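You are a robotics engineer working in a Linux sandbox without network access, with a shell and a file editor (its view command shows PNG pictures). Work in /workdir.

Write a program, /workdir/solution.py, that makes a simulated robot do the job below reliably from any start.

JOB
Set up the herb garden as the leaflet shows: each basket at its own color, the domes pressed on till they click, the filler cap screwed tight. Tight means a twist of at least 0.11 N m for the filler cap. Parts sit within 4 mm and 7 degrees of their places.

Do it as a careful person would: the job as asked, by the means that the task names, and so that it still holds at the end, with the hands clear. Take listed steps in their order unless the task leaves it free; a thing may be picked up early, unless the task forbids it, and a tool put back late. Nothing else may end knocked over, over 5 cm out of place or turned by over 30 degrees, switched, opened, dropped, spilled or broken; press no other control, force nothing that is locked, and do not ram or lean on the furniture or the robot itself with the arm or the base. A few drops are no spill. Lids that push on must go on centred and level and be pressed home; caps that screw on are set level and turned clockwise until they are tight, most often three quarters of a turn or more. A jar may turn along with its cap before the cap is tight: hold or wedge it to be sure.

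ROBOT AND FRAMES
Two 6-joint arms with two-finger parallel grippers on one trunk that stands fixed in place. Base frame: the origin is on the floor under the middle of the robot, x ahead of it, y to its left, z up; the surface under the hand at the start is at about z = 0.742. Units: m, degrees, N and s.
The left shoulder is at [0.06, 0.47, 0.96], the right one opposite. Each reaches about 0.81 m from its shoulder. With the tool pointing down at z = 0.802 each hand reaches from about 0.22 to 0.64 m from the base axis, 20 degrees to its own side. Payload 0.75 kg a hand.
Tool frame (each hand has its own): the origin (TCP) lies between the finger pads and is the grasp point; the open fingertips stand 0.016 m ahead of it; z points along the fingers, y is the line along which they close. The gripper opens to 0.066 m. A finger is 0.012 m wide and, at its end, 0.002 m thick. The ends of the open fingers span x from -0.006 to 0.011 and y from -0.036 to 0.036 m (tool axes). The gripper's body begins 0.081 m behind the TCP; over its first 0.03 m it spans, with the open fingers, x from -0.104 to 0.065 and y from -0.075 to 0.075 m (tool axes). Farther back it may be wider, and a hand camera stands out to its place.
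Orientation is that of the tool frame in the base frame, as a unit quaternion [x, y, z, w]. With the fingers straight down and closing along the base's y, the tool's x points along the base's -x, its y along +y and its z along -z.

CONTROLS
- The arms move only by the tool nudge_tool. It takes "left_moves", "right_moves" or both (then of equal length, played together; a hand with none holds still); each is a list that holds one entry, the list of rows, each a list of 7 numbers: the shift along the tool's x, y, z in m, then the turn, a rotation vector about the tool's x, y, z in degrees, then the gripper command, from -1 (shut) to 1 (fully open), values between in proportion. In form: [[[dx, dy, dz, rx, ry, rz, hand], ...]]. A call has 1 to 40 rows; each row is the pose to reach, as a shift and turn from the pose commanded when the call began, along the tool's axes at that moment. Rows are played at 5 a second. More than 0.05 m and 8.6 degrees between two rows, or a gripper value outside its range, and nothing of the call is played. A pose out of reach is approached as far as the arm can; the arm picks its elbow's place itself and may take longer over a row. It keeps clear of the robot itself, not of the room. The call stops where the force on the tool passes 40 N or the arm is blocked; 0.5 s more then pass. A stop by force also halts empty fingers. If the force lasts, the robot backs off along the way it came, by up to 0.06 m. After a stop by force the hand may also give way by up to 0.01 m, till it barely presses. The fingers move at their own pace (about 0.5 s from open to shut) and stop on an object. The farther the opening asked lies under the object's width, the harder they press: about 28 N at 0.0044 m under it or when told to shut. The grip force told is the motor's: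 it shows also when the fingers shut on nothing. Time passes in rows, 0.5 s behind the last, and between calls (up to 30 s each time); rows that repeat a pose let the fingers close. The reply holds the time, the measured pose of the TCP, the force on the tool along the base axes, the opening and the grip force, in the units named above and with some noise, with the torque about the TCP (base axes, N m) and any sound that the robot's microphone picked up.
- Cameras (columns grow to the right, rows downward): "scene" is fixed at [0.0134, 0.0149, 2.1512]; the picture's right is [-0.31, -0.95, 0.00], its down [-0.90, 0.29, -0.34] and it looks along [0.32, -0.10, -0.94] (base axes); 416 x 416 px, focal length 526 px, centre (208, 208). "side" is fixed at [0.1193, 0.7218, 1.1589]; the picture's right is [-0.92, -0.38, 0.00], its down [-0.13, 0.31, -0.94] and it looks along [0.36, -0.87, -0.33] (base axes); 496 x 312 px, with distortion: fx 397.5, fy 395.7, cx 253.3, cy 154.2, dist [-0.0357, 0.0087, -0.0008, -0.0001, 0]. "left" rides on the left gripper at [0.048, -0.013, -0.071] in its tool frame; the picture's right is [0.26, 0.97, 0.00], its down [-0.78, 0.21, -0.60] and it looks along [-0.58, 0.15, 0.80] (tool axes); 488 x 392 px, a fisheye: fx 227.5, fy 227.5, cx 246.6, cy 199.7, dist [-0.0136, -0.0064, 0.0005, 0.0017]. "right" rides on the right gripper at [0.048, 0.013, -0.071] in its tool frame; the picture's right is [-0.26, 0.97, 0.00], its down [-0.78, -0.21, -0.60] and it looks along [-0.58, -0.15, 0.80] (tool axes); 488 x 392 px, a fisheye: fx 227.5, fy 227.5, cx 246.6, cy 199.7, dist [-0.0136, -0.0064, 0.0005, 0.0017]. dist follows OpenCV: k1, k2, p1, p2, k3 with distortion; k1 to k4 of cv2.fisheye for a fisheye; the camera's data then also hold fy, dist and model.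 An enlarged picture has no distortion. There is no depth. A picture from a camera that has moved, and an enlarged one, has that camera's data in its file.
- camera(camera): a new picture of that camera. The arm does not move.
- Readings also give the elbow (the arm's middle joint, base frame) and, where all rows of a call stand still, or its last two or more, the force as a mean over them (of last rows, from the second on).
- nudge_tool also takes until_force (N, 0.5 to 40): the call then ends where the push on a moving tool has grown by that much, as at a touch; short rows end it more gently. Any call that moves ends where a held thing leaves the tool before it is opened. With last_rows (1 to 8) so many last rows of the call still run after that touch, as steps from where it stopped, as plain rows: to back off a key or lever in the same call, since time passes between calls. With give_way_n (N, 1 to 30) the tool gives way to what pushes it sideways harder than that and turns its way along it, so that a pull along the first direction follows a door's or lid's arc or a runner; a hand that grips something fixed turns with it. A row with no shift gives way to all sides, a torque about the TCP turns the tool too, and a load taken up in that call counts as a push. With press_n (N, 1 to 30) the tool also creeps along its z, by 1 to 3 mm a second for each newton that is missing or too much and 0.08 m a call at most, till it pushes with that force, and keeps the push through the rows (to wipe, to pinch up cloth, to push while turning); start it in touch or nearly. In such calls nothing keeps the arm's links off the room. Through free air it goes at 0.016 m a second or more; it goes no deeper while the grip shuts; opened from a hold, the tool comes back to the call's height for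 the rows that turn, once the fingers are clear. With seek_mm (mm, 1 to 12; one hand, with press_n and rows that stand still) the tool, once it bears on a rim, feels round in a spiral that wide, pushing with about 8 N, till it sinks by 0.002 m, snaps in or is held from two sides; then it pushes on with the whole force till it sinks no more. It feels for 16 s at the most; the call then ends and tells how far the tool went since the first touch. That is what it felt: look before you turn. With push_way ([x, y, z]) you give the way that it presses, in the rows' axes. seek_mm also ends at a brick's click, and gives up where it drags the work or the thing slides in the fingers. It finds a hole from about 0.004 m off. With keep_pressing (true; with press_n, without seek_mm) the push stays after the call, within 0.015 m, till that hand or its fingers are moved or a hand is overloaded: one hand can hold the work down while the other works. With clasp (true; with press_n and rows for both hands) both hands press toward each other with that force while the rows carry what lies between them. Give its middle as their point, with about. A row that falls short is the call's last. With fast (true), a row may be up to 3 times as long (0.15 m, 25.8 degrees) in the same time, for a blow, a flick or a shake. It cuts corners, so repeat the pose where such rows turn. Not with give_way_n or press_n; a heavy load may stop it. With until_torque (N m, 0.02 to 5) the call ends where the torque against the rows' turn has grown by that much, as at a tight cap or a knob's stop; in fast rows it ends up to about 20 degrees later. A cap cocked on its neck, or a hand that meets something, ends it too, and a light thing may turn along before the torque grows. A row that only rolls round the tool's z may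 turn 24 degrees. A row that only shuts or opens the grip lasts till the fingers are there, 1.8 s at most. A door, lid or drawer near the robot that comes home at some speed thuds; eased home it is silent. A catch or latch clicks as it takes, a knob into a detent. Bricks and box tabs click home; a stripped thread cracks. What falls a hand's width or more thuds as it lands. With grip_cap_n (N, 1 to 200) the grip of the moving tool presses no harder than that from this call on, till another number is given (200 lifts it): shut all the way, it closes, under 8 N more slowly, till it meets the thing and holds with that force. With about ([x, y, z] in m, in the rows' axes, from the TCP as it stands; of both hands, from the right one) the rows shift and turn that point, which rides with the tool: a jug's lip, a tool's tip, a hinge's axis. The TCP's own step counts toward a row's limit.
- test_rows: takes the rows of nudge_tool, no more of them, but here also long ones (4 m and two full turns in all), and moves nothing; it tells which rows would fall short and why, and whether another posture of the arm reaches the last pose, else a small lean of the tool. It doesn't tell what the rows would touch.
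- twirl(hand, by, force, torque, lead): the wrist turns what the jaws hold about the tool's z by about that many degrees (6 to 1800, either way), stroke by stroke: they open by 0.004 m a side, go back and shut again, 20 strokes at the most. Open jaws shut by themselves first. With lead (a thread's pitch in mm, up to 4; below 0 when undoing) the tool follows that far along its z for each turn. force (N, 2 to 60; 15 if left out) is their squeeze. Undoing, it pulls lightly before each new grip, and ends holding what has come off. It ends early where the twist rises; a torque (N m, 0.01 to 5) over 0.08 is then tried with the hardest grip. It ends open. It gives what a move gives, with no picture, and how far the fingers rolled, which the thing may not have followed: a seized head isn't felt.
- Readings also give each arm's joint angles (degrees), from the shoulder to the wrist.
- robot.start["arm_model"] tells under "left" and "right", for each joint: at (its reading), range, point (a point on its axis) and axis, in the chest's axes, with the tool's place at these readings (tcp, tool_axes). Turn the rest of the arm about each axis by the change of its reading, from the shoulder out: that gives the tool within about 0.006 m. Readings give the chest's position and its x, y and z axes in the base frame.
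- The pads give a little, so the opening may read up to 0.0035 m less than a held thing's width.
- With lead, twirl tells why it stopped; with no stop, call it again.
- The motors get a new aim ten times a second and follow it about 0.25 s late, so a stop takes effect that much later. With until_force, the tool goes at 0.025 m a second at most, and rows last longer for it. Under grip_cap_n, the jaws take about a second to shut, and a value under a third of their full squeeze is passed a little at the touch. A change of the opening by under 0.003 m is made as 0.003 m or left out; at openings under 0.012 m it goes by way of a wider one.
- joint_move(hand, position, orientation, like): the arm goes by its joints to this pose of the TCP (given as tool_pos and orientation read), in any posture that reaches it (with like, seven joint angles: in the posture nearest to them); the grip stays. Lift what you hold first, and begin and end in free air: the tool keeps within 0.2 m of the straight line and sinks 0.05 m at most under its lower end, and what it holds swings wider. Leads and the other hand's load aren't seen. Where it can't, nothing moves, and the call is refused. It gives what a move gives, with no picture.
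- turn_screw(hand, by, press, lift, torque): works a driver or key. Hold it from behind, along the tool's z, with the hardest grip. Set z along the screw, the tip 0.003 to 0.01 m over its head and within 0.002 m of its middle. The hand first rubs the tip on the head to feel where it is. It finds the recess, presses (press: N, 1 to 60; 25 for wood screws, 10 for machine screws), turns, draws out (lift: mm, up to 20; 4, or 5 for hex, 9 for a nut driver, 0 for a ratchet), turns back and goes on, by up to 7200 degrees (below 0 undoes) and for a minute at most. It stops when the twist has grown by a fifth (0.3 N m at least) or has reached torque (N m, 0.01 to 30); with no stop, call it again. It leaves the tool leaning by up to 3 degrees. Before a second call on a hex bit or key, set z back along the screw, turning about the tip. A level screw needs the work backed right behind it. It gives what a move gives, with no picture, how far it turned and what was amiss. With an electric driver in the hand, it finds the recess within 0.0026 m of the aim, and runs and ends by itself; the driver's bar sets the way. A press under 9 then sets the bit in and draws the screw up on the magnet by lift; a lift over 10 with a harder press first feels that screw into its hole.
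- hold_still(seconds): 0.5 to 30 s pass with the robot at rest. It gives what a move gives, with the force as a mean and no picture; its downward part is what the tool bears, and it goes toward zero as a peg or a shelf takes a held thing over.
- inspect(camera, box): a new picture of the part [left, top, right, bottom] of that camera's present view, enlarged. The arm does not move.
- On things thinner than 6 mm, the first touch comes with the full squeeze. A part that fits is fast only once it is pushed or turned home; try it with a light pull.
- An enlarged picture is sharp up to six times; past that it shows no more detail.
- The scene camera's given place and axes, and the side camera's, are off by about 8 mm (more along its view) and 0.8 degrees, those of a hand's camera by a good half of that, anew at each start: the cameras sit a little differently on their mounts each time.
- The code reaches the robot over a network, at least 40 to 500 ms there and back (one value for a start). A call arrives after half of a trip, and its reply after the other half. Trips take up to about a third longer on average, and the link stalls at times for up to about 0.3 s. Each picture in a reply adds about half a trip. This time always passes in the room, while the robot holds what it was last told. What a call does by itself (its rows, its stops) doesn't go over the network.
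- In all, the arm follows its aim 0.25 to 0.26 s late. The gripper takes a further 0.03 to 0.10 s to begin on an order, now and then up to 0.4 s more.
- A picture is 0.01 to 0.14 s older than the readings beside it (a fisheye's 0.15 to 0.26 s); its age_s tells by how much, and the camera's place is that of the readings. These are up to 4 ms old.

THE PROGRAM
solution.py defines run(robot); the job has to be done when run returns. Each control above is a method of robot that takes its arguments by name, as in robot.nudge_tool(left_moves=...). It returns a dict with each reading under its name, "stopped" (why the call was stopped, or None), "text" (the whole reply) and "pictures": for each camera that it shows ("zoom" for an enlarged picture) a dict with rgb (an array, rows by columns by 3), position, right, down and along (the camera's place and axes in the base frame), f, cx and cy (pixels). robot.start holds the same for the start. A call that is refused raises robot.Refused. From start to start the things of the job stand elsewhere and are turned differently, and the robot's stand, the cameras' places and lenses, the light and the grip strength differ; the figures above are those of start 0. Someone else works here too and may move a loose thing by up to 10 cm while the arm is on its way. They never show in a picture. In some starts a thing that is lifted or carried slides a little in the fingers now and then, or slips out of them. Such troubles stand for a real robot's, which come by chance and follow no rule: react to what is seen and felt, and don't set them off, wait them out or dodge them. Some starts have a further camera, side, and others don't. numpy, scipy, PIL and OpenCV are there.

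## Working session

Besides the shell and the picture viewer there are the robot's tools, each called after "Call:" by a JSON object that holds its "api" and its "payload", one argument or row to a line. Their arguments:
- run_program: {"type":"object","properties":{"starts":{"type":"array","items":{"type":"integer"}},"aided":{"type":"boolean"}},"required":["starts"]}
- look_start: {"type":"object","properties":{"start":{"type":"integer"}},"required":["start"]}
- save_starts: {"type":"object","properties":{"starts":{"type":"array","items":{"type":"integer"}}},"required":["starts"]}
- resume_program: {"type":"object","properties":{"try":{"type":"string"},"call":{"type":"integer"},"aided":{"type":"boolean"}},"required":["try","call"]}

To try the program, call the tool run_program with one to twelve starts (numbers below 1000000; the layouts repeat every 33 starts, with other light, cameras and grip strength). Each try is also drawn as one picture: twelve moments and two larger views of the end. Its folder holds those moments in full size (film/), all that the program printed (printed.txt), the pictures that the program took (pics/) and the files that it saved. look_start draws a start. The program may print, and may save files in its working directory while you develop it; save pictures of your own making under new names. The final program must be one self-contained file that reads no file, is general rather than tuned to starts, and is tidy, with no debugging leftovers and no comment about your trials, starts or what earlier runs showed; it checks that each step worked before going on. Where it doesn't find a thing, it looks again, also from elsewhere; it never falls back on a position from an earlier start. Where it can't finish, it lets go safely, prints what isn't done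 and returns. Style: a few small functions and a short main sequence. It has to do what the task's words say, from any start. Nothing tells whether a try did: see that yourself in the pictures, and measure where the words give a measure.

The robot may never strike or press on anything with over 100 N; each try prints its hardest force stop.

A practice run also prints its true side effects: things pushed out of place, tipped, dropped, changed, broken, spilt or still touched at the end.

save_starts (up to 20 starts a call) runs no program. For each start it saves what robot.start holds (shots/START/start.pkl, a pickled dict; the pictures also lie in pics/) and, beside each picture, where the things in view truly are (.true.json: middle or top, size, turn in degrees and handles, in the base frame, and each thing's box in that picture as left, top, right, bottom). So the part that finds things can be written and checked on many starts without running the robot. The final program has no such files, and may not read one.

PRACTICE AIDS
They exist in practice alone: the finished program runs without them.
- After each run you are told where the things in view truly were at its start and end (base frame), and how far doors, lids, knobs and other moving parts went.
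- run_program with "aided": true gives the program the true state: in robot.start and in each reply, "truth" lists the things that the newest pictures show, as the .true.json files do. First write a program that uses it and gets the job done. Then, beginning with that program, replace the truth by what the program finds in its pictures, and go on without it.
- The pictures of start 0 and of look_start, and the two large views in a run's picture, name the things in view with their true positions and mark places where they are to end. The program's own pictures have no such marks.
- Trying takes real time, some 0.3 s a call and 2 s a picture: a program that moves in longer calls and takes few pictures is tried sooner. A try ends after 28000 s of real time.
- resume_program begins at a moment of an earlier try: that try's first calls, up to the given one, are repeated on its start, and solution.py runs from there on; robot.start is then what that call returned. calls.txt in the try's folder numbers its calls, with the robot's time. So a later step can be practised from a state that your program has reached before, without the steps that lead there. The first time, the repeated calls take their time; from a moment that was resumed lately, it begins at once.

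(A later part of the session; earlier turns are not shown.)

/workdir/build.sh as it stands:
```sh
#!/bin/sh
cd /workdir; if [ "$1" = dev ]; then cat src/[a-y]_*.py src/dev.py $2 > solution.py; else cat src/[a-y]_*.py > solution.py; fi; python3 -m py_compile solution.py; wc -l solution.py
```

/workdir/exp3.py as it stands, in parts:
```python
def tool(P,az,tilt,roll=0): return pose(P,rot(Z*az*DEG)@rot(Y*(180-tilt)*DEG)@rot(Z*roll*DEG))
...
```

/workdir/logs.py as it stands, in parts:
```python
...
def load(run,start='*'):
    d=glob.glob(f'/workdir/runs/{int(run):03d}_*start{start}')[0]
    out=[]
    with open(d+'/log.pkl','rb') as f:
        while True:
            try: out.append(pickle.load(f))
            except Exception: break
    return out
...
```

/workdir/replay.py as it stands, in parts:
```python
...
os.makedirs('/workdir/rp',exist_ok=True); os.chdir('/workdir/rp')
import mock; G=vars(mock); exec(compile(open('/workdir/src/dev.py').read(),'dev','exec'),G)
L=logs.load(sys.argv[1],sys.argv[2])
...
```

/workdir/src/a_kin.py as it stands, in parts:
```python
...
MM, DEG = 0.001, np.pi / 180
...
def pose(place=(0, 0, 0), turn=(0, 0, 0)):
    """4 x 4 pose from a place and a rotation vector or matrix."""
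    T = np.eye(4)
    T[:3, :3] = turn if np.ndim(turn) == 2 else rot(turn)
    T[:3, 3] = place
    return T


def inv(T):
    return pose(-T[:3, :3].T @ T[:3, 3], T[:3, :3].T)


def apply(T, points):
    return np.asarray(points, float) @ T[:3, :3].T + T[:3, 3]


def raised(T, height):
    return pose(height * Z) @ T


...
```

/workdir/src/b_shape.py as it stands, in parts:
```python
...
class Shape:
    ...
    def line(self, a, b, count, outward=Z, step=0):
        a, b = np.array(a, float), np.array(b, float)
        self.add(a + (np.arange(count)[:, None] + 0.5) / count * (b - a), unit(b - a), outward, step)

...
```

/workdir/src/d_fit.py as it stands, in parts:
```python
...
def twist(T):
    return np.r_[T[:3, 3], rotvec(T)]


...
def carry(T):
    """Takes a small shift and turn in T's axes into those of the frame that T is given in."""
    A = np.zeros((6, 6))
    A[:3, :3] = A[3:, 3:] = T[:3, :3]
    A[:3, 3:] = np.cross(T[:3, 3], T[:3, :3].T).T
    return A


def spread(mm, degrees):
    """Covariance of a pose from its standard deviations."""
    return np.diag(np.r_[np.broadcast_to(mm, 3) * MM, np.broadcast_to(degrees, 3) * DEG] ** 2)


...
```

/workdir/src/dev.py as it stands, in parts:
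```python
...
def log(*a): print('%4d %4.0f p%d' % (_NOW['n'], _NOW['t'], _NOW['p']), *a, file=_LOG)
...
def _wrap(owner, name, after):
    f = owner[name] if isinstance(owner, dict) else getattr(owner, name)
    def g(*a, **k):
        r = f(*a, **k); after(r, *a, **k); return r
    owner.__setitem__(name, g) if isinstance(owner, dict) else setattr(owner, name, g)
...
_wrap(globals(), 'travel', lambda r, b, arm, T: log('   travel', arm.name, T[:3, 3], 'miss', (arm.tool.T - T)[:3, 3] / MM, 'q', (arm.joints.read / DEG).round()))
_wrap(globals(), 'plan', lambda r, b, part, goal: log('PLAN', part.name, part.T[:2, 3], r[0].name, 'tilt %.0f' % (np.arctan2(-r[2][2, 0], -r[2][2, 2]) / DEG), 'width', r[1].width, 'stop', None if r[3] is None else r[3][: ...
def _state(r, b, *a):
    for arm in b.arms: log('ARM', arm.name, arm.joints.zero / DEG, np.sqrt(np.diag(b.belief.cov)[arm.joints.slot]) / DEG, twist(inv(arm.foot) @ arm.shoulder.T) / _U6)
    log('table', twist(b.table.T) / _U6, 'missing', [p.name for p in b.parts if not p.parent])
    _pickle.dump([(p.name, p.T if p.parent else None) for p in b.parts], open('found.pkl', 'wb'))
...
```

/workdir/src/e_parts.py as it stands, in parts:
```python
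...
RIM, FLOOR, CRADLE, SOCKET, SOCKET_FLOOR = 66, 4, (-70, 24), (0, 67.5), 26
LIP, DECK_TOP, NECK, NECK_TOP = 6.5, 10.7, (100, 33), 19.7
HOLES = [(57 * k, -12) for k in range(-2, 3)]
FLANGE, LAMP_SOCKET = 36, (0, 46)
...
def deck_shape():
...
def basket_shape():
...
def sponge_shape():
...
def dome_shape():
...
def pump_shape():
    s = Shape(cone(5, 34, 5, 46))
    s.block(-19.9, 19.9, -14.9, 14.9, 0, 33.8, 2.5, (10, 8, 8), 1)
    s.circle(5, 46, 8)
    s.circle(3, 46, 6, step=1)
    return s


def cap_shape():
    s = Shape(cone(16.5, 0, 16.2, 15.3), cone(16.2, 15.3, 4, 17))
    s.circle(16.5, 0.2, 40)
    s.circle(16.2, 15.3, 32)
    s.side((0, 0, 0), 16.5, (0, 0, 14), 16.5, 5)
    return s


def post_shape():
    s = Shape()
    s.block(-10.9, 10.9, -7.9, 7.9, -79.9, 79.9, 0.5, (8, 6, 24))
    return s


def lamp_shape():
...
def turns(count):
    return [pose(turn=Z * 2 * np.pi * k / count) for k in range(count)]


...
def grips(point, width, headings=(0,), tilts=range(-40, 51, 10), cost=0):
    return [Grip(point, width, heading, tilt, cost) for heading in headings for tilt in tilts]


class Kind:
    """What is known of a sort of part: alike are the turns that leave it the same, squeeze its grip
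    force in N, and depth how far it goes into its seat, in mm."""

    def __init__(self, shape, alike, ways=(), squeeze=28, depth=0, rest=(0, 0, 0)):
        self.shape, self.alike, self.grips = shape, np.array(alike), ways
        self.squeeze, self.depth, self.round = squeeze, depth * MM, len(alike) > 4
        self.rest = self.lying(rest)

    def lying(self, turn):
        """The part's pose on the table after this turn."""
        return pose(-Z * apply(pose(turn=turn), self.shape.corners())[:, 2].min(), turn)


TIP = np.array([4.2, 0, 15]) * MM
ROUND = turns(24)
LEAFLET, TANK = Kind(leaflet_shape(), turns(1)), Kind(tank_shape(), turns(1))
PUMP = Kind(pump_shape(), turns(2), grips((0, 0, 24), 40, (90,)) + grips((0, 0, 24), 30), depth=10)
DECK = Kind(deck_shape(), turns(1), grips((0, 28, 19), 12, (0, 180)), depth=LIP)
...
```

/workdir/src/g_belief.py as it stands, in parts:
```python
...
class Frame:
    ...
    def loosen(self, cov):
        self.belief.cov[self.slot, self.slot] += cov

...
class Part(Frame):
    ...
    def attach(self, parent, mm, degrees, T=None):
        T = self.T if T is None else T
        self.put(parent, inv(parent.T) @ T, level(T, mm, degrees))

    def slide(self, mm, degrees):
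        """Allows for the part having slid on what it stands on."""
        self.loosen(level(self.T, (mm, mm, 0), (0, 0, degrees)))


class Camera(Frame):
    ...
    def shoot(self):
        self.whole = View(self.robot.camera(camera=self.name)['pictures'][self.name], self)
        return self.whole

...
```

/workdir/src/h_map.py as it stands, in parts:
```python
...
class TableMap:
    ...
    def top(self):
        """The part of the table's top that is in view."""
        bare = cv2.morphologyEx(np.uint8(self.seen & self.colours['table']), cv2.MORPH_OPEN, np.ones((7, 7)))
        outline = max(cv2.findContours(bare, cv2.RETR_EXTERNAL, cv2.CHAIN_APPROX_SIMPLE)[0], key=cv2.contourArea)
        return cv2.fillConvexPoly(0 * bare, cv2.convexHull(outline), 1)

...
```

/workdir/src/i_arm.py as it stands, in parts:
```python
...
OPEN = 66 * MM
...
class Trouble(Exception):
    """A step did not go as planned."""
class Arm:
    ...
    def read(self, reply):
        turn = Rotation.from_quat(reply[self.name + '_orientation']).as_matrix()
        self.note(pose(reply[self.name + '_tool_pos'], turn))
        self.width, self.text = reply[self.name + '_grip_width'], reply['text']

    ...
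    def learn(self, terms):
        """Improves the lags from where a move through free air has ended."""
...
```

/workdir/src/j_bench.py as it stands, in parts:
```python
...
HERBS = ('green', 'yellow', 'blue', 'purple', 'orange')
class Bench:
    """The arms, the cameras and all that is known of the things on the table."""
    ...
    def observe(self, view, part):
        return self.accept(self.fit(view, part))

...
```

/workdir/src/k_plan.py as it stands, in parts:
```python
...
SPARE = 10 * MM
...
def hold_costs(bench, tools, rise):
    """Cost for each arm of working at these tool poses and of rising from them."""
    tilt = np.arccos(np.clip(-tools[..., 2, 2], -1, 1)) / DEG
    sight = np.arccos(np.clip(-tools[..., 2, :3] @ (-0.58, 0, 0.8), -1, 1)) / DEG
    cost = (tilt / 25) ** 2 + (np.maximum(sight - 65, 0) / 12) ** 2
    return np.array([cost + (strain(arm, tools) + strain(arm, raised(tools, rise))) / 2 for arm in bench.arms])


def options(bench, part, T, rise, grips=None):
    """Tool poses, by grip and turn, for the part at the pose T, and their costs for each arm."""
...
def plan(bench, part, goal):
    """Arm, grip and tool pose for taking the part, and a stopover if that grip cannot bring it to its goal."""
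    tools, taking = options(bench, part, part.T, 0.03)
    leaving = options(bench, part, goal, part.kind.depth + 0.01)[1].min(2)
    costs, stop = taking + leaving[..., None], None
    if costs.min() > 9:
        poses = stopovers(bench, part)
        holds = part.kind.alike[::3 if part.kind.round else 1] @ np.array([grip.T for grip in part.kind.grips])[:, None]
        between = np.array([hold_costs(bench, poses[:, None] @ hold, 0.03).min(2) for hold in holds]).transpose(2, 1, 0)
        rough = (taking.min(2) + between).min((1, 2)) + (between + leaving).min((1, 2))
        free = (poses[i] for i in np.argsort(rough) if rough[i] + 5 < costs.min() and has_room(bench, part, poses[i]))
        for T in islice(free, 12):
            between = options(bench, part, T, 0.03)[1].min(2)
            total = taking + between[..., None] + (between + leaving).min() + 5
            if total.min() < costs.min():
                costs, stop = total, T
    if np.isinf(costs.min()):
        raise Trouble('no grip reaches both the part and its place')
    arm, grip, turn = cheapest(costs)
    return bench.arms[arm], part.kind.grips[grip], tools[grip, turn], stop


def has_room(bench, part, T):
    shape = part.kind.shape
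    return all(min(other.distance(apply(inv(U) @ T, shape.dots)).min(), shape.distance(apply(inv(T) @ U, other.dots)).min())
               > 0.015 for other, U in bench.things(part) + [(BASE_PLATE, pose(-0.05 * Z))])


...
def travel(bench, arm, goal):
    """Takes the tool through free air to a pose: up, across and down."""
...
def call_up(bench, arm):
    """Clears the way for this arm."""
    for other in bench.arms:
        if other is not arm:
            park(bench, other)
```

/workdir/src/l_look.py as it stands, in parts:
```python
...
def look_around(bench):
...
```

```bash
cd /workdir && python3 - <<'E'
s=open('src/e_parts.py').read()
s=s.replace('''    """What is known of a sort of part: alike are the turns that leave it the same, squeeze its grip
    force in N, and depth how far it goes into its seat, in mm."""

    def __init__(self, shape, alike, ways=(), squeeze=28, depth=0, rest=(0, 0, 0)):
        self.shape, self.alike, self.grips = shape, np.array(alike), ways
        self.squeeze, self.depth, self.round = squeeze, depth * MM, len(alike) > 4
''','''    """What is known of a sort of part: alike are the turns that leave it the same and squeeze is its grip
    force in N. Its feet are the points that go into its seat, by depth and with so much play, in mm."""

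    def __init__(self, shape, alike, ways=(), squeeze=28, depth=0, play=1, feet=((0, 0, 0),), rest=(0, 0, 0)):
        self.shape, self.alike, self.grips, self.round = shape, np.array(alike), ways, len(alike) > 4
        self.squeeze, self.depth, self.play, self.feet = squeeze, depth * MM, play * MM, np.array(feet) * MM
''')
a=s.index("PUMP = Kind")
s=s[:a]+'''PUMP = Kind(pump_shape(), turns(2), grips((0, 0, 24), 40, (90,)) + grips((0, 0, 24), 30), depth=10, play=1.2,
            feet=((-20, 0, 0), (20, 0, 0)))
DECK = Kind(deck_shape(), turns(1), grips((0, 28, 19), 12, (0, 180)), depth=LIP, feet=((-145, 0, 0), (145, 0, 0)))
CAP = Kind(cap_shape(), ROUND, grips((0, 0, 8), 33), depth=6)
BASKET = Kind(basket_shape(), ROUND, grips((0, 0, 45), 31), squeeze=15, depth=FLANGE, play=2)
SPONGE = Kind(sponge_shape(), ROUND, grips((0, 0, 49), 24), squeeze=6, depth=47, play=2.5)
DOME = Kind(dome_shape(), ROUND, grips((0, 0, 14), 37.5), squeeze=10, depth=11)
POST = Kind(post_shape(), [T @ U for T in turns(2) for U in (pose(), pose(turn=X * np.pi))],
            grips((0, 0, 20), 22, (90,), range(-70, -29, 10)), depth=RIM - SOCKET_FLOOR, play=0.6,
            feet=((-11, 0, -80), (11, 0, -80)), rest=X * np.pi / 2)
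LAMP = Kind(lamp_shape(), turns(1), grips((0, 2, 8), 30, (90, -90)) + grips((0, 20, 8), 30, (90, -90), cost=1)
            + grips((30, -35.5, 8), 46, (0, 180), cost=2) + grips((-30, -35.5, 8), 46, (0, 180), cost=2),
            depth=25, play=0.6, feet=((-11, 46, 0), (11, 46, 0)))
'''
open('src/e_parts.py','w').write(s)
s=open('src/k_plan.py').read()
s=s.replace("return bench.arms[arm], part.kind.grips[grip], tools[grip, turn], stop","return bench.arms[arm], part.kind.grips[grip], inv(part.T) @ tools[grip, turn], stop")
s=s.replace("Arm, grip and tool pose for taking the part,","Arm, grip and the tool's pose on the part for taking it,")
open('src/k_plan.py','w').write(s)
E
cat > src/m_handle.py <<'E'


# ---------------------------------------------------------------- taking and placing

class Seat:
    """Where a part belongs: a pose, given in mm, on a holder."""

    def __init__(self, holder, place, turn=(0, 0, 0)):
        self.holder, self.local = holder, pose(np.array(place) * MM, turn)

    @property
    def T(self):
        return self.holder.T @ self.local

    def misfit(self, part):
        """How far the part's feet are beside and above their places, and the part's tilt."""
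        T = inv(self.T) @ part.T
        gaps = apply(T, part.kind.feet) - part.kind.feet
        return np.hypot(*gaps.T[:2]).max(), gaps[:, 2].max(), np.arccos(min(T[2, 2], 1))

    def holds(self, part):
        beside, above, tilt = self.misfit(part)
        return part.parent is self.holder and beside < 3 * MM and above < 2.5 * MM and tilt < 5 * DEG


def look(bench, arm, *parts):
    """Takes a picture with the hand's camera; returns those of the parts that are where they were thought to be."""
    view = arm.shoot()
    return [part for part in parts if bench.observe(view, part)]


def garden(bench):
    """The tank and all that is built on it."""
    parts = [bench.tank]
    for holder in parts:
        parts += [part for part in bench.parts if part.parent is holder]
    return parts


def take(bench, arm, part, grip, hold):
    call_up(bench, arm)
    arm.opening = min(grip.width + 3 * SPARE, OPEN)
    travel(bench, arm, arm.above(part.T @ hold, 0.05))
    part.slide(2, 1)
    if not look(bench, arm, part):
        raise Trouble('it is not where it was')
    arm.opening = min(grip.width + SPARE, OPEN)
    arm.line(raised(part.T @ hold, 0.025))
    for _ in range(3):
        arm.learn(arm.line(part.T @ hold))
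        part.slide(1, 1)
        if not look(bench, arm, part):
            raise Trouble('it is not between the fingers')
        if np.linalg.norm(apply(inv(arm.tool.T) @ part.T @ hold, TIP) - TIP) < 1.5 * MM:
            break
    arm.grip(0, part.kind.squeeze)
    if abs(arm.width - grip.width) > 6 * MM:
        raise Trouble('the fingers did not close on it')
    arm.load = part
    part.attach(arm.tool, 1.5, 3)
    arm.line(arm.above(arm.tool.T, 0.04))
    if not look(bench, arm, part):
        raise Trouble('it did not come up with the hand')


def watch(bench, arm):
    """Looks at the garden and at the part in the hand, which may have slid."""
    arm.load.loosen(carry(inv(arm.load.local) @ pose(TIP)) @ spread((0.5, 0.1, 0.5), (0.5, 1.5, 0.5))
                    @ carry(inv(arm.load.local) @ pose(TIP)).T)
    bench.tank.slide(0.3, 0.1)
    if arm.load not in look(bench, arm, arm.load, *garden(bench)):
        raise Trouble('it is no longer in the hand')


def lower(bench, arm, seat, height, push=0):
    arm.line(raised(seat.T, height) @ inv(arm.load.local), push)
    watch(bench, arm)
    return seat.misfit(arm.load)


def bring(bench, arm, grip, seat):
    """Carries the part over its seat, turned the way that suits the arm best."""
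    part = arm.load
    costs = options(bench, part, seat.T, part.kind.depth + 0.01, [grip])[1][bench.arms.index(arm), 0]
    nominal = inv(part.kind.alike[costs.argmin()] @ grip.T)
    part.attach(arm.tool, 1.5, 2, arm.tool.T @ max(part.local @ part.kind.alike, key=lambda T: (T * nominal).sum()))
    travel(bench, arm, arm.above(seat.T @ inv(part.local), part.kind.depth + 0.025))
    watch(bench, arm)


def insert(bench, arm, seat):
    """Lines the part up just over its seat, tries whether it goes in, and lowers it home."""
    depth, play = arm.load.kind.depth, arm.load.kind.play
    for attempt in range(6):
        for k in range(4):
            if lower(bench, arm, seat, depth + 3 * MM)[0] < play:
                break
        if lower(bench, arm, seat, depth - 6 * MM)[1] < depth - 3 * MM:
            break
    else:
        raise Trouble('it does not go in')
    for height in np.arange(0, depth - 6 * MM, 0.015)[::-1]:
        lower(bench, arm, seat, height)


def release(bench, arm, holder):
    part, arm.load = arm.load, None
    part.attach(holder, 1.5, 2)
    arm.grip(arm.width + 8 * MM)
    look(bench, arm, part)
    arm.line(arm.above(arm.tool.T, 0.04))
    look(bench, arm, *garden(bench))


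def set_down(bench, arm, T):
    part = arm.load
    costs = hold_costs(bench, T @ part.kind.alike @ inv(part.local), 0.03)[bench.arms.index(arm)]
    T = T @ part.kind.alike[costs.argmin()]
    travel(bench, arm, arm.above(T @ inv(part.local), 0.025))
    watch(bench, arm)
    arm.line(T @ inv(part.local))
    release(bench, arm, bench.table)


def place(bench, part, seat):
    for _ in range(3):
        arm, grip, hold, stopover = plan(bench, part, seat.T)
        take(bench, arm, part, grip, hold)
        if stopover is None:
            bring(bench, arm, grip, seat)
            insert(bench, arm, seat)
            release(bench, arm, seat.holder)
            return seat.holds(part)
        set_down(bench, arm, stopover)
E
cat > src/y_main.py <<'E'


# ---------------------------------------------------------------- the job

def steps(bench):
    """Each part with its seat, in the leaflet's order."""
    yield bench.pump, Seat(bench.tank, (*CRADLE, FLOOR))
    yield bench.deck, Seat(bench.tank, (0, 0, RIM - LIP))
    yield bench.cap, Seat(bench.deck, (*NECK, NECK_TOP - 6))
    for colour, hole in zip(HERBS, HOLES):
        yield bench.baskets[colour], Seat(bench.deck, (*hole, DECK_TOP - FLANGE))
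    for sponge, basket in zip(bench.sponges, bench.baskets.values()):
        yield sponge, Seat(basket, (0, 0, 3))
    for dome, basket in zip(bench.domes, bench.baskets.values()):
        yield dome, Seat(basket, (0, 0, 39))
    yield bench.post, Seat(bench.tank, (*SOCKET, SOCKET_FLOOR + 80))
    yield bench.lamp, Seat(bench.post, (0, -LAMP_SOCKET[1], 80 - LAMP.depth / MM))


def run(robot):
    bench = Bench(robot)
    look_around(bench)
    for part, seat in steps(bench):
        place(bench, part, seat)
E
cat > mock_patch.py <<'E'
Bench.orient=lambda s,v: True
Bench.observe=lambda s,v,p: True
def _survey(b,parts):
    rng=np.random.default_rng(LAYOUT); b.table.local=pose(TR['tank'][0][2,3]*Z); b.top[50:350,60:720]=1
    t=TR['tank'][0]; TR['leaflet']=[pose(t[:3,3]+(.19,0,0),-Z*np.pi/2)]
    for p in parts:
        if p.name=='dome':
            while True:
                T=pose((rng.uniform(.25,.62),rng.uniform(0,.45),t[2,3]))
                if has_room(b,p,T) and all(has_room(b,p,T@pose(d)) for d in .02*np.array([X,-X,Y,-Y])): break
        elif TR.get(p.name): T=TR[p.name].pop()
        else: T=pose((.3,-.65,t[2,3]))
        p.attach(b.table,1,1,T)
Bench.survey=_survey
_plan=plan
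def plan(b,p,g):
    t=time.time(); r=_plan(b,p,g); R.stop_w[r[0].name]=r[1].width; T=p.T@r[2]
    print('%s %s%.0f%s'%(p.name[:4],r[0].name[0].upper(),np.arctan2(-T[2,0],-T[2,2])/DEG,'' if r[3] is None else ' STOP%s'%r[3][:2,3]),end='|'); return r
E
python3 - <<'E'
s=open('/workdir/src/dev.py').read()
s=s.replace("(np.arctan2(-r[2][2, 0], -r[2][2, 2]) / DEG)","(np.arctan2(-(part.T @ r[2])[2, 0], -(part.T @ r[2])[2, 2]) / DEG)")
s=s.replace("def _state(","""_wrap(globals(), 'lower', lambda r, b, arm, seat, h, *a: log(' LOWER %.0f' % (h / MM), 'beside %.1f above %.1f tilt %.1f' % (r[0] / MM, r[1] / MM, r[2] / DEG), (twist(inv(seat.T) @ arm.load.T) / _U6).round(1)))
_wrap(globals(), 'place', lambda r, b, part, seat: log('PLACED', part.name, r, (twist(inv(seat.T) @ part.T) / _U6).round(1)))
_wrap(Arm, 'grip', lambda r, arm, *a: log('   grip', a, 'w %.1f' % (arm.width / MM), _NOW['r'][arm.name + '_grasp_force']))
def _state(""")
open('/workdir/src/dev.py','w').write(s)
E
python3 mock.py 0 1 3 11 2>&1 | cut -c1-400
```

```text
Traceback (most recent call last):
  File "/workdir/src/m_handle.py", line 127, in place
    arm, grip, hold, stopover = plan(bench, part, seat.T)
                                ~~~~^^^^^^^^^^^^^^^^^^^^^
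  File "<string>", line 17, in plan
  File "/workdir/src/k_plan.py", line 70, in plan
    raise Trouble('no grip reaches both the part and its place')
Trouble: no grip reaches both the part and its place
Traceback (most recent call last):
  File "/workdir/src/m_handle.py", line 128, in place
    take(bench, arm, part, grip, hold)
    ~~~~^^^^^^^^^^^^^^^^^^^^^^^^^^^^^^
  File "/workdir/src/m_handle.py", line 43, in take
    travel(bench, arm, arm.above(part.T @ hold, 0.05))
    ~~~~~~^^^^^^^^^^^^^^^^^^^^^^^^^^^^^^^^^^^^^^^^^^^^
  File "/workdir/src/k_plan.py", line 109, in travel
    raise Trouble('no free way')
Trouble: no free way
Traceback (most recent call last):
  File "/workdir/src/m_handle.py", line 127, in place
    arm, grip, hold, stopover = plan(bench, part, seat.T)
                                ~~~~^^^^^^^^^^^^^^^^^^^^^
  File "<string>", line 17, in plan
  File "/workdir/src/k_plan.py", line 70, in plan
    raise Trouble('no grip reaches both the part and its place')
Trouble: no grip reaches both the part and its place
pump R-10|deck L0 STOP[0.27 0.1 ]|deck R20|fill R0|gree R-20|yell R10|blue R0|purp R0|oran R10|spon R20|spon R10|spon R0|spon R0|spon R0|dome L30|dome L0 STOP[0.34 0.03]|dome R10|dome L10 STOP[ 0.34 -0.02]|dome R-0|dome L0 STOP[0.32 0.  ]|dome R0|dome L-10 STOP[0.27 0.  ]|dome R-10|layout 0 t 778 calls 290 pics 221 cpu 9
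pump R10 STOP[0.27 0.05]|pump L10|deck L-20|fill R10|gree R-40|yell L10|blue R20|purp R10|oran R10|spon R0 STOP[0.27 0.03]|spon L0|spon R-30|spon R40|spon L30|spon R0|dome L0|dome L10|dome L10|dome L20|dome L0 STOP[0.32 0.  ]|dome R0|post R30|lamp R-40|layout 1 t 820 calls 301 pics 230 cpu 9
pump R0|deck L-30|layout 3 t 98 calls 30 pics 19 cpu 1
pump R0 STOP[ 0.27 -0.05]|pump L10|deck L-20|fill R-40|gree R0 STOP[ 0.27 -0.02]|gree L-0|yell L0|blue L-40|purp L20|oran R30|spon R0 STOP[0.32 0.  ]|spon L0|spon R30 STOP[0.32 0.13]|spon L0|spon R20 STOP[0.37 0.  ]|spon L10|spon L20|spon R30|dome L0|dome L0|dome L10|dome L20|dome R30|layout 11 t 797 calls 292 pics 221 cpu 9
```

```bash
cd /workdir && cat > x.py <<'E'
_place = place
def place(bench, part, seat):
    try: return _place(bench, part, seat)
    except Trouble as t:
        log('TROUBLE', part.name, t)
        for arm in bench.arms:
            if arm.tool.T[2, 3] < 1.0:
                if arm.load: arm.load.parent = None
                arm.load = None; arm.grip(arm.width + 0.01); arm.line(arm.above(arm.tool.T, 0.05))
        if part.name == 'deck': raise
E
./build.sh dev x.py
```

```text
1495 solution.py
```

Call:
{"api": "run_program", "payload": {
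  "starts": [0,1],
  "aided": true
}}

```text
start 0: the program ran to its end; ended at 862 s after 588 calls; force stops 0; side effects: none; picture: runs/010_start0/film.png
truly, at the start (base frame, m): herb garden tank middle [0.5, -0.164, 0.775], turned -95.0 degrees; garden pump middle [0.311, -0.258, 0.765], turned -159.0 degrees; herb garden deck middle [0.38, 0.162, 0.758], turned -94.0 degrees; green pod basket middle [0.219, -0.346, 0.767], turned -82.0 degrees; peat sponge middle [0.336, -0.202, 0.77], turned -164.0 degrees; yellow pod basket middle [0.257, -0.078, 0.767], turned -111.0 degrees; peat sponge middle [0.32, -0.147, 0.77], turned -79.0 degrees; blue pod basket middle [0.312, -0.342, 0.767], turned 9.0 degrees; peat sponge middle [0.389, -0.341, 0.77], turned 112.0 degrees; purple pod basket middle [0.237, -0.226, 0.767], turned -102.0 degrees; peat sponge middle [0.281, -0.576, 0.77], turned 72.0 degrees; orange pod basket middle [0.264, -0.156, 0.767], turned -14.0 degrees; peat sponge middle [0.612, -0.411, 0.77], turned 19.0 degrees; lamp post middle [0.306, -0.472, 0.75], turned -102.0 degrees; grow lamp middle [0.494, -0.518, 0.758], turned 79.0 degrees; filler cap middle [0.371, -0.416, 0.751], turned 23.0 degrees
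truly, at the end (base frame, m): herb garden tank middle [0.5, -0.164, 0.775], turned -95.0 degrees; garden pump middle [0.518, -0.096, 0.771], turned 86.0 degrees; herb garden deck middle [0.488, -0.163, 0.818], turned -94.0 degrees; green pod basket middle [0.484, -0.049, 0.802], turned 124.0 degrees; peat sponge middle [0.476, -0.163, 0.808], turned -167.0 degrees; yellow pod basket middle [0.48, -0.106, 0.802], turned -158.0 degrees; peat sponge middle [0.484, -0.049, 0.808], turned -113.0 degrees; blue pod basket middle [0.476, -0.163, 0.802], turned 20.0 degrees; peat sponge middle [0.471, -0.219, 0.808], turned 122.0 degrees; purple pod basket middle [0.47, -0.219, 0.802], turned -136.0 degrees; peat sponge middle [0.481, -0.106, 0.808], turned 58.0 degrees; orange pod basket middle [0.466, -0.277, 0.802], turned -35.0 degrees; peat sponge middle [0.467, -0.277, 0.808], turned 33.0 degrees; lamp post middle [0.306, -0.472, 0.75], turned -102.0 degrees; grow lamp middle [0.494, -0.518, 0.758], turned 79.0 degrees; filler cap middle [0.513, -0.266, 0.828], turned 33.0 degrees

start 1: the program ran to its end; ended at 894 s after 662 calls; force stops 0; side effects: none; picture: runs/010_start1/film.png
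truly, at the start (base frame, m): herb garden tank middle [0.467, 0.012, 0.78], turned -90.0 degrees; garden pump middle [0.592, -0.205, 0.77], turned 111.0 degrees; herb garden deck middle [0.292, 0.25, 0.763], turned -92.0 degrees; green pod basket middle [0.359, -0.219, 0.772], turned -141.0 degrees; peat sponge middle [0.318, -0.009, 0.775], turned -175.0 degrees; yellow pod basket middle [0.358, 0.057, 0.772], turned -2.0 degrees; peat sponge middle [0.522, 0.222, 0.775], turned -154.0 degrees; blue pod basket middle [0.348, -0.294, 0.772], turned -126.0 degrees; peat sponge middle [0.597, -0.021, 0.775], turned 35.0 degrees; purple pod basket middle [0.288, -0.115, 0.772], turned 132.0 degrees; peat sponge middle [0.369, -0.429, 0.775], turned 101.0 degrees; orange pod basket middle [0.255, -0.037, 0.772], turned -81.0 degrees; peat sponge middle [0.502, -0.193, 0.775], turned -126.0 degrees; lamp post middle [0.335, -0.361, 0.755], turned -95.0 degrees; grow lamp middle [0.559, -0.361, 0.763], turned 19.0 degrees; filler cap middle [0.429, -0.225, 0.756], turned -62.0 degrees
truly, at the end (base frame, m): herb garden tank middle [0.467, 0.012, 0.78], turned -90.0 degrees; garden pump middle [0.478, 0.083, 0.776], turned -90.0 degrees; herb garden deck middle [0.455, 0.013, 0.823], turned -90.0 degrees; green pod basket middle [0.336, -0.213, 0.772], turned -145.0 degrees; peat sponge middle [0.389, -0.232, 0.759], turned -135.0 degrees; yellow pod basket middle [0.442, 0.072, 0.807], turned -35.0 degrees; peat sponge middle [0.443, -0.1, 0.813], turned -78.0 degrees; blue pod basket middle [0.441, 0.014, 0.807], turned 164.0 degrees; peat sponge middle [0.442, 0.071, 0.813], turned 46.0 degrees; purple pod basket middle [0.441, -0.046, 0.807], turned 144.0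 degrees; peat sponge middle [0.457, 0.047, 0.83], turned -65.0 degrees; orange pod basket middle [0.442, -0.1, 0.807], turned -40.0 degrees; peat sponge middle [0.441, -0.045, 0.813], turned -115.0 degrees; lamp post middle [0.522, 0.012, 0.857], turned 90.0 degrees; grow lamp middle [0.561, -0.359, 0.763], turned 18.0 degrees; filler cap middle [0.487, -0.087, 0.833], turned -18.0 degrees
```

```bash
cd /workdir; for s in 0 1; do grep -E "PLAN|PLACED|TROUBLE|TEXT|END" runs/010_start$s/dev.txt | cut -c1-130 | sed 's/  */ /g'; done
```

```text
 37 74 p19 PLAN pump [ 0.31 -0.26] right tilt -10 width 0.04 stop None
 71 119 p35 PLACED pump True [-2.8 0.3 0.4 0. 2.7 -0.1]
 71 119 p35 PLAN deck [0.38 0.16] left tilt -0 width 0.012 stop [0.34 0.05]
 87 149 p41 PLAN deck [0.34 0.05] right tilt 20 width 0.012 stop None
 112 188 p52 PLACED deck True [ 0.4 0.3 1.3 -0.4 -0.3 -0.1]
 112 188 p52 PLAN filler cap [ 0.37 -0.42] right tilt -0 width 0.033 stop None
 130 211 p60 PLACED filler cap False [ 0.2 -0. 2.8 -0.2 0.4 -0.1]
 130 211 p60 PLAN green basket [ 0.22 -0.35] right tilt -10 width 0.031 stop None
 156 246 p72 PLACED green basket True [ 0.4 1. 0.8 1. 0.3 -0.1]
 156 246 p72 PLAN yellow basket [ 0.26 -0.08] right tilt 10 width 0.031 stop None
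 182 279 p84 PLACED yellow basket True [ 0.5 0. 0.6 0. -0.3 0. ]
 182 279 p84 PLAN blue basket [ 0.31 -0.34] right tilt -0 width 0.031 stop None
 208 311 p96 PLACED blue basket True [ 0.4 0.3 0.8 -0.2 -0.3 0. ]
 208 311 p96 PLAN purple basket [ 0.24 -0.23] right tilt -0 width 0.031 stop None
 232 340 p107 PLACED purple basket True [-0.2 0.3 0.2 0.2 -0. -0.1]
 232 340 p107 PLAN orange basket [ 0.26 -0.16] right tilt 0 width 0.031 stop None
 256 370 p118 PLACED orange basket True [ 0.5 -0.1 0.1 -0.1 -0.3 -0.1]
 256 370 p118 PLAN sponge [ 0.32 -0.15] right tilt 10 width 0.024 stop None
 274 393 p126 TROUBLE sponge it is no longer in the hand
 276 396 p126 PLAN sponge [ 0.28 -0.58] right tilt 10 width 0.024 stop None
 292 422 p133 TROUBLE sponge it is no longer in the hand
 294 426 p133 PLAN sponge [ 0.33 -0.2 ] right tilt -0 width 0.024 stop None
 318 454 p144 PLACED sponge True [-0.9 0.1 -0.8 1.8 0.7 -0.1]
 318 454 p144 PLAN sponge [ 0.39 -0.34] right tilt -0 width 0.024 stop None
 342 483 p155 PLACED sponge True [-0.2 0.4 -0.1 0.9 0.2 -0.2]
 342 483 p155 PLAN sponge [ 0.61 -0.41] right tilt -0 width 0.024 stop None
 366 514 p166 PLACED sponge True [-1.7 0.6 -0.3 1.6 1.5 0.2]
 366 514 p166 TROUBLE dome no grip reaches both the part and its place
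 368 518 p166 PLAN dome [0.52 0.25] left tilt -0 width 0.0375 stop [0.31 0.02]
 388 550 p174 PLAN dome [0.32 0.03] right tilt 10 width 0.0375 stop None
 433 610 p195 PLACED dome True [-0.6 0.9 1.6 1.8 1.5 -0.1]
 433 610 p195 PLAN dome [0.5 0.08] left tilt 10 width 0.0375 stop [ 0.31 -0.03]
 451 642 p202 PLAN dome [ 0.31 -0.02] right tilt -0 width 0.0375 stop None
 494 701 p222 PLACED dome False [ 0.2 0.5 2.7 0.6 2.2 -0.1]
 494 701 p222 PLAN dome [0.64 0.22] left tilt 20 width 0.0375 stop [ 0.32 -0.05]
 512 734 p229 PLAN dome [ 0.31 -0.05] right tilt -0 width 0.0375 stop None
 543 782 p243 PLACED dome False [ 0.1 -0.5 2.7 -0.3 2.2 0. ]
 543 782 p243 PLAN dome [0.57 0.1 ] left tilt 20 width 0.0375 stop [ 0.32 -0.05]
 563 818 p251 PLAN dome [ 0.31 -0.05] right tilt -0 width 0.0375 stop None
 584 853 p260 PLACED dome True [ 0.7 -0.6 2.4 1.3 1.4 0.2]
 584 853 p260 TROUBLE post no grip reaches both the part and its place
 586 857 p260 TROUBLE lamp no grip reaches both the part and its place
 588 862 p260 END cpu 38
 36 71 p18 PLAN pump [ 0.59 -0.21] right tilt 10 width 0.04 stop [0.27 0.05]
 51 94 p24 PLAN pump [0.27 0.05] left tilt 10 width 0.04 stop None
 76 131 p35 PLACED pump True [-1.1 0.4 0.6 0. 0.1 -0.8]
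 76 131 p35 PLAN deck [0.29 0.25] left tilt -20 width 0.012 stop None
 102 160 p47 PLACED deck True [-0.1 0.5 1.2 -0.2 0.2 0. ]
 102 160 p47 PLAN filler cap [ 0.43 -0.23] right tilt 10 width 0.033 stop None
 137 203 p63 PLACED filler cap False [ 0.8 0.3 3. -0. 0.6 -0.9]
 137 203 p63 PLAN green basket [ 0.36 -0.22] right tilt -40 width 0.031 stop None
 143 213 p65 TROUBLE green basket the fingers did not close on it
 145 216 p65 PLAN yellow basket [0.36 0.06] left tilt 10 width 0.031 stop None
 174 253 p78 PLACED yellow basket True [-0.3 0.6 0.4 -0.2 -0.1 0.1]
 174 253 p78 PLAN blue basket [ 0.35 -0.3 ] right tilt 20 width 0.031 stop None
 199 291 p89 PLACED blue basket True [-0.1 -1.2 0.6 -0.2 -0.2 0.1]
 199 291 p89 PLAN purple basket [ 0.29 -0.12] right tilt 10 width 0.031 stop None
 223 317 p100 PLACED purple basket True [-0.1 0.1 0.9 0.1 -0.5 -0. ]
 223 317 p100 PLAN orange basket [ 0.25 -0.04] right tilt 0 width 0.031 stop None
 247 344 p111 PLACED orange basket True [-0.7 1. 0.7 0.1 -0.6 -0. ]
 247 344 p111 PLAN sponge [ 0.32 -0.01] right tilt 0 width 0.024 stop None
 265 365 p119 TROUBLE sponge it is no longer in the hand
 267 369 p119 PLAN sponge [ 0.6 -0.02] right tilt -40 width 0.024 stop None
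 293 403 p131 PLACED sponge True [-1.1 0.1 -0. 0. -0. 0.1]
 293 403 p131 PLAN sponge [ 0.37 -0.43] right tilt 20 width 0.024 stop None
 311 430 p139 TROUBLE sponge it is no longer in the hand
 313 434 p139 PLAN sponge [ 0.5 -0.19] right tilt 10 width 0.024 stop None
 337 461 p150 PLACED sponge True [-0.8 0.3 -0.1 0.8 0.9 0. ]
 337 461 p150 PLAN sponge [0.52 0.22] left tilt -40 width 0.024 stop None
 367 508 p163 PLACED sponge True [ 1.5 2.3 0.5 1.3 -1.9 -0.1]
 367 508 p163 PLAN dome [0.39 0.22] left tilt -0 width 0.0375 stop [ 0.32 -0. ]
 386 536 p171 PLAN dome [0.31 0. ] right tilt 0 width 0.0375 stop None
 415 577 p184 PLACED dome False [ 4.9 3.2 6.2 0.6 -0.7 -0.5]
 415 577 p184 PLAN dome [0.46 0.23] left tilt 10 width 0.0375 stop None
 444 615 p197 PLACED dome True [ 0.3 -1.1 1.8 -0.2 0.3 -0. ]
 444 615 p197 PLAN dome [0.41 0.31] left tilt -10 width 0.0375 stop None
 492 671 p220 TROUBLE dome it is no longer in the hand
 494 676 p220 PLAN dome [0.58 0.15] left tilt 20 width 0.0375 stop None
 568 757 p256 TROUBLE dome it does not go in
 570 762 p256 PLAN dome [0.54 0.32] left tilt -40 width 0.0375 stop None
 623 825 p281 TROUBLE dome it does not go in
 625 830 p281 PLAN post [ 0.33 -0.36] right tilt 30 width 0.022 stop None
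 654 875 p294 PLACED post False [ 1.2 0.6 4.2 0.7 0.6 -3.2]
 654 875 p294 PLAN lamp [ 0.56 -0.36] right tilt -40 width 0.03 stop None
 660 890 p296 TROUBLE lamp it is not between the fingers
 662 894 p296 END cpu 46
```

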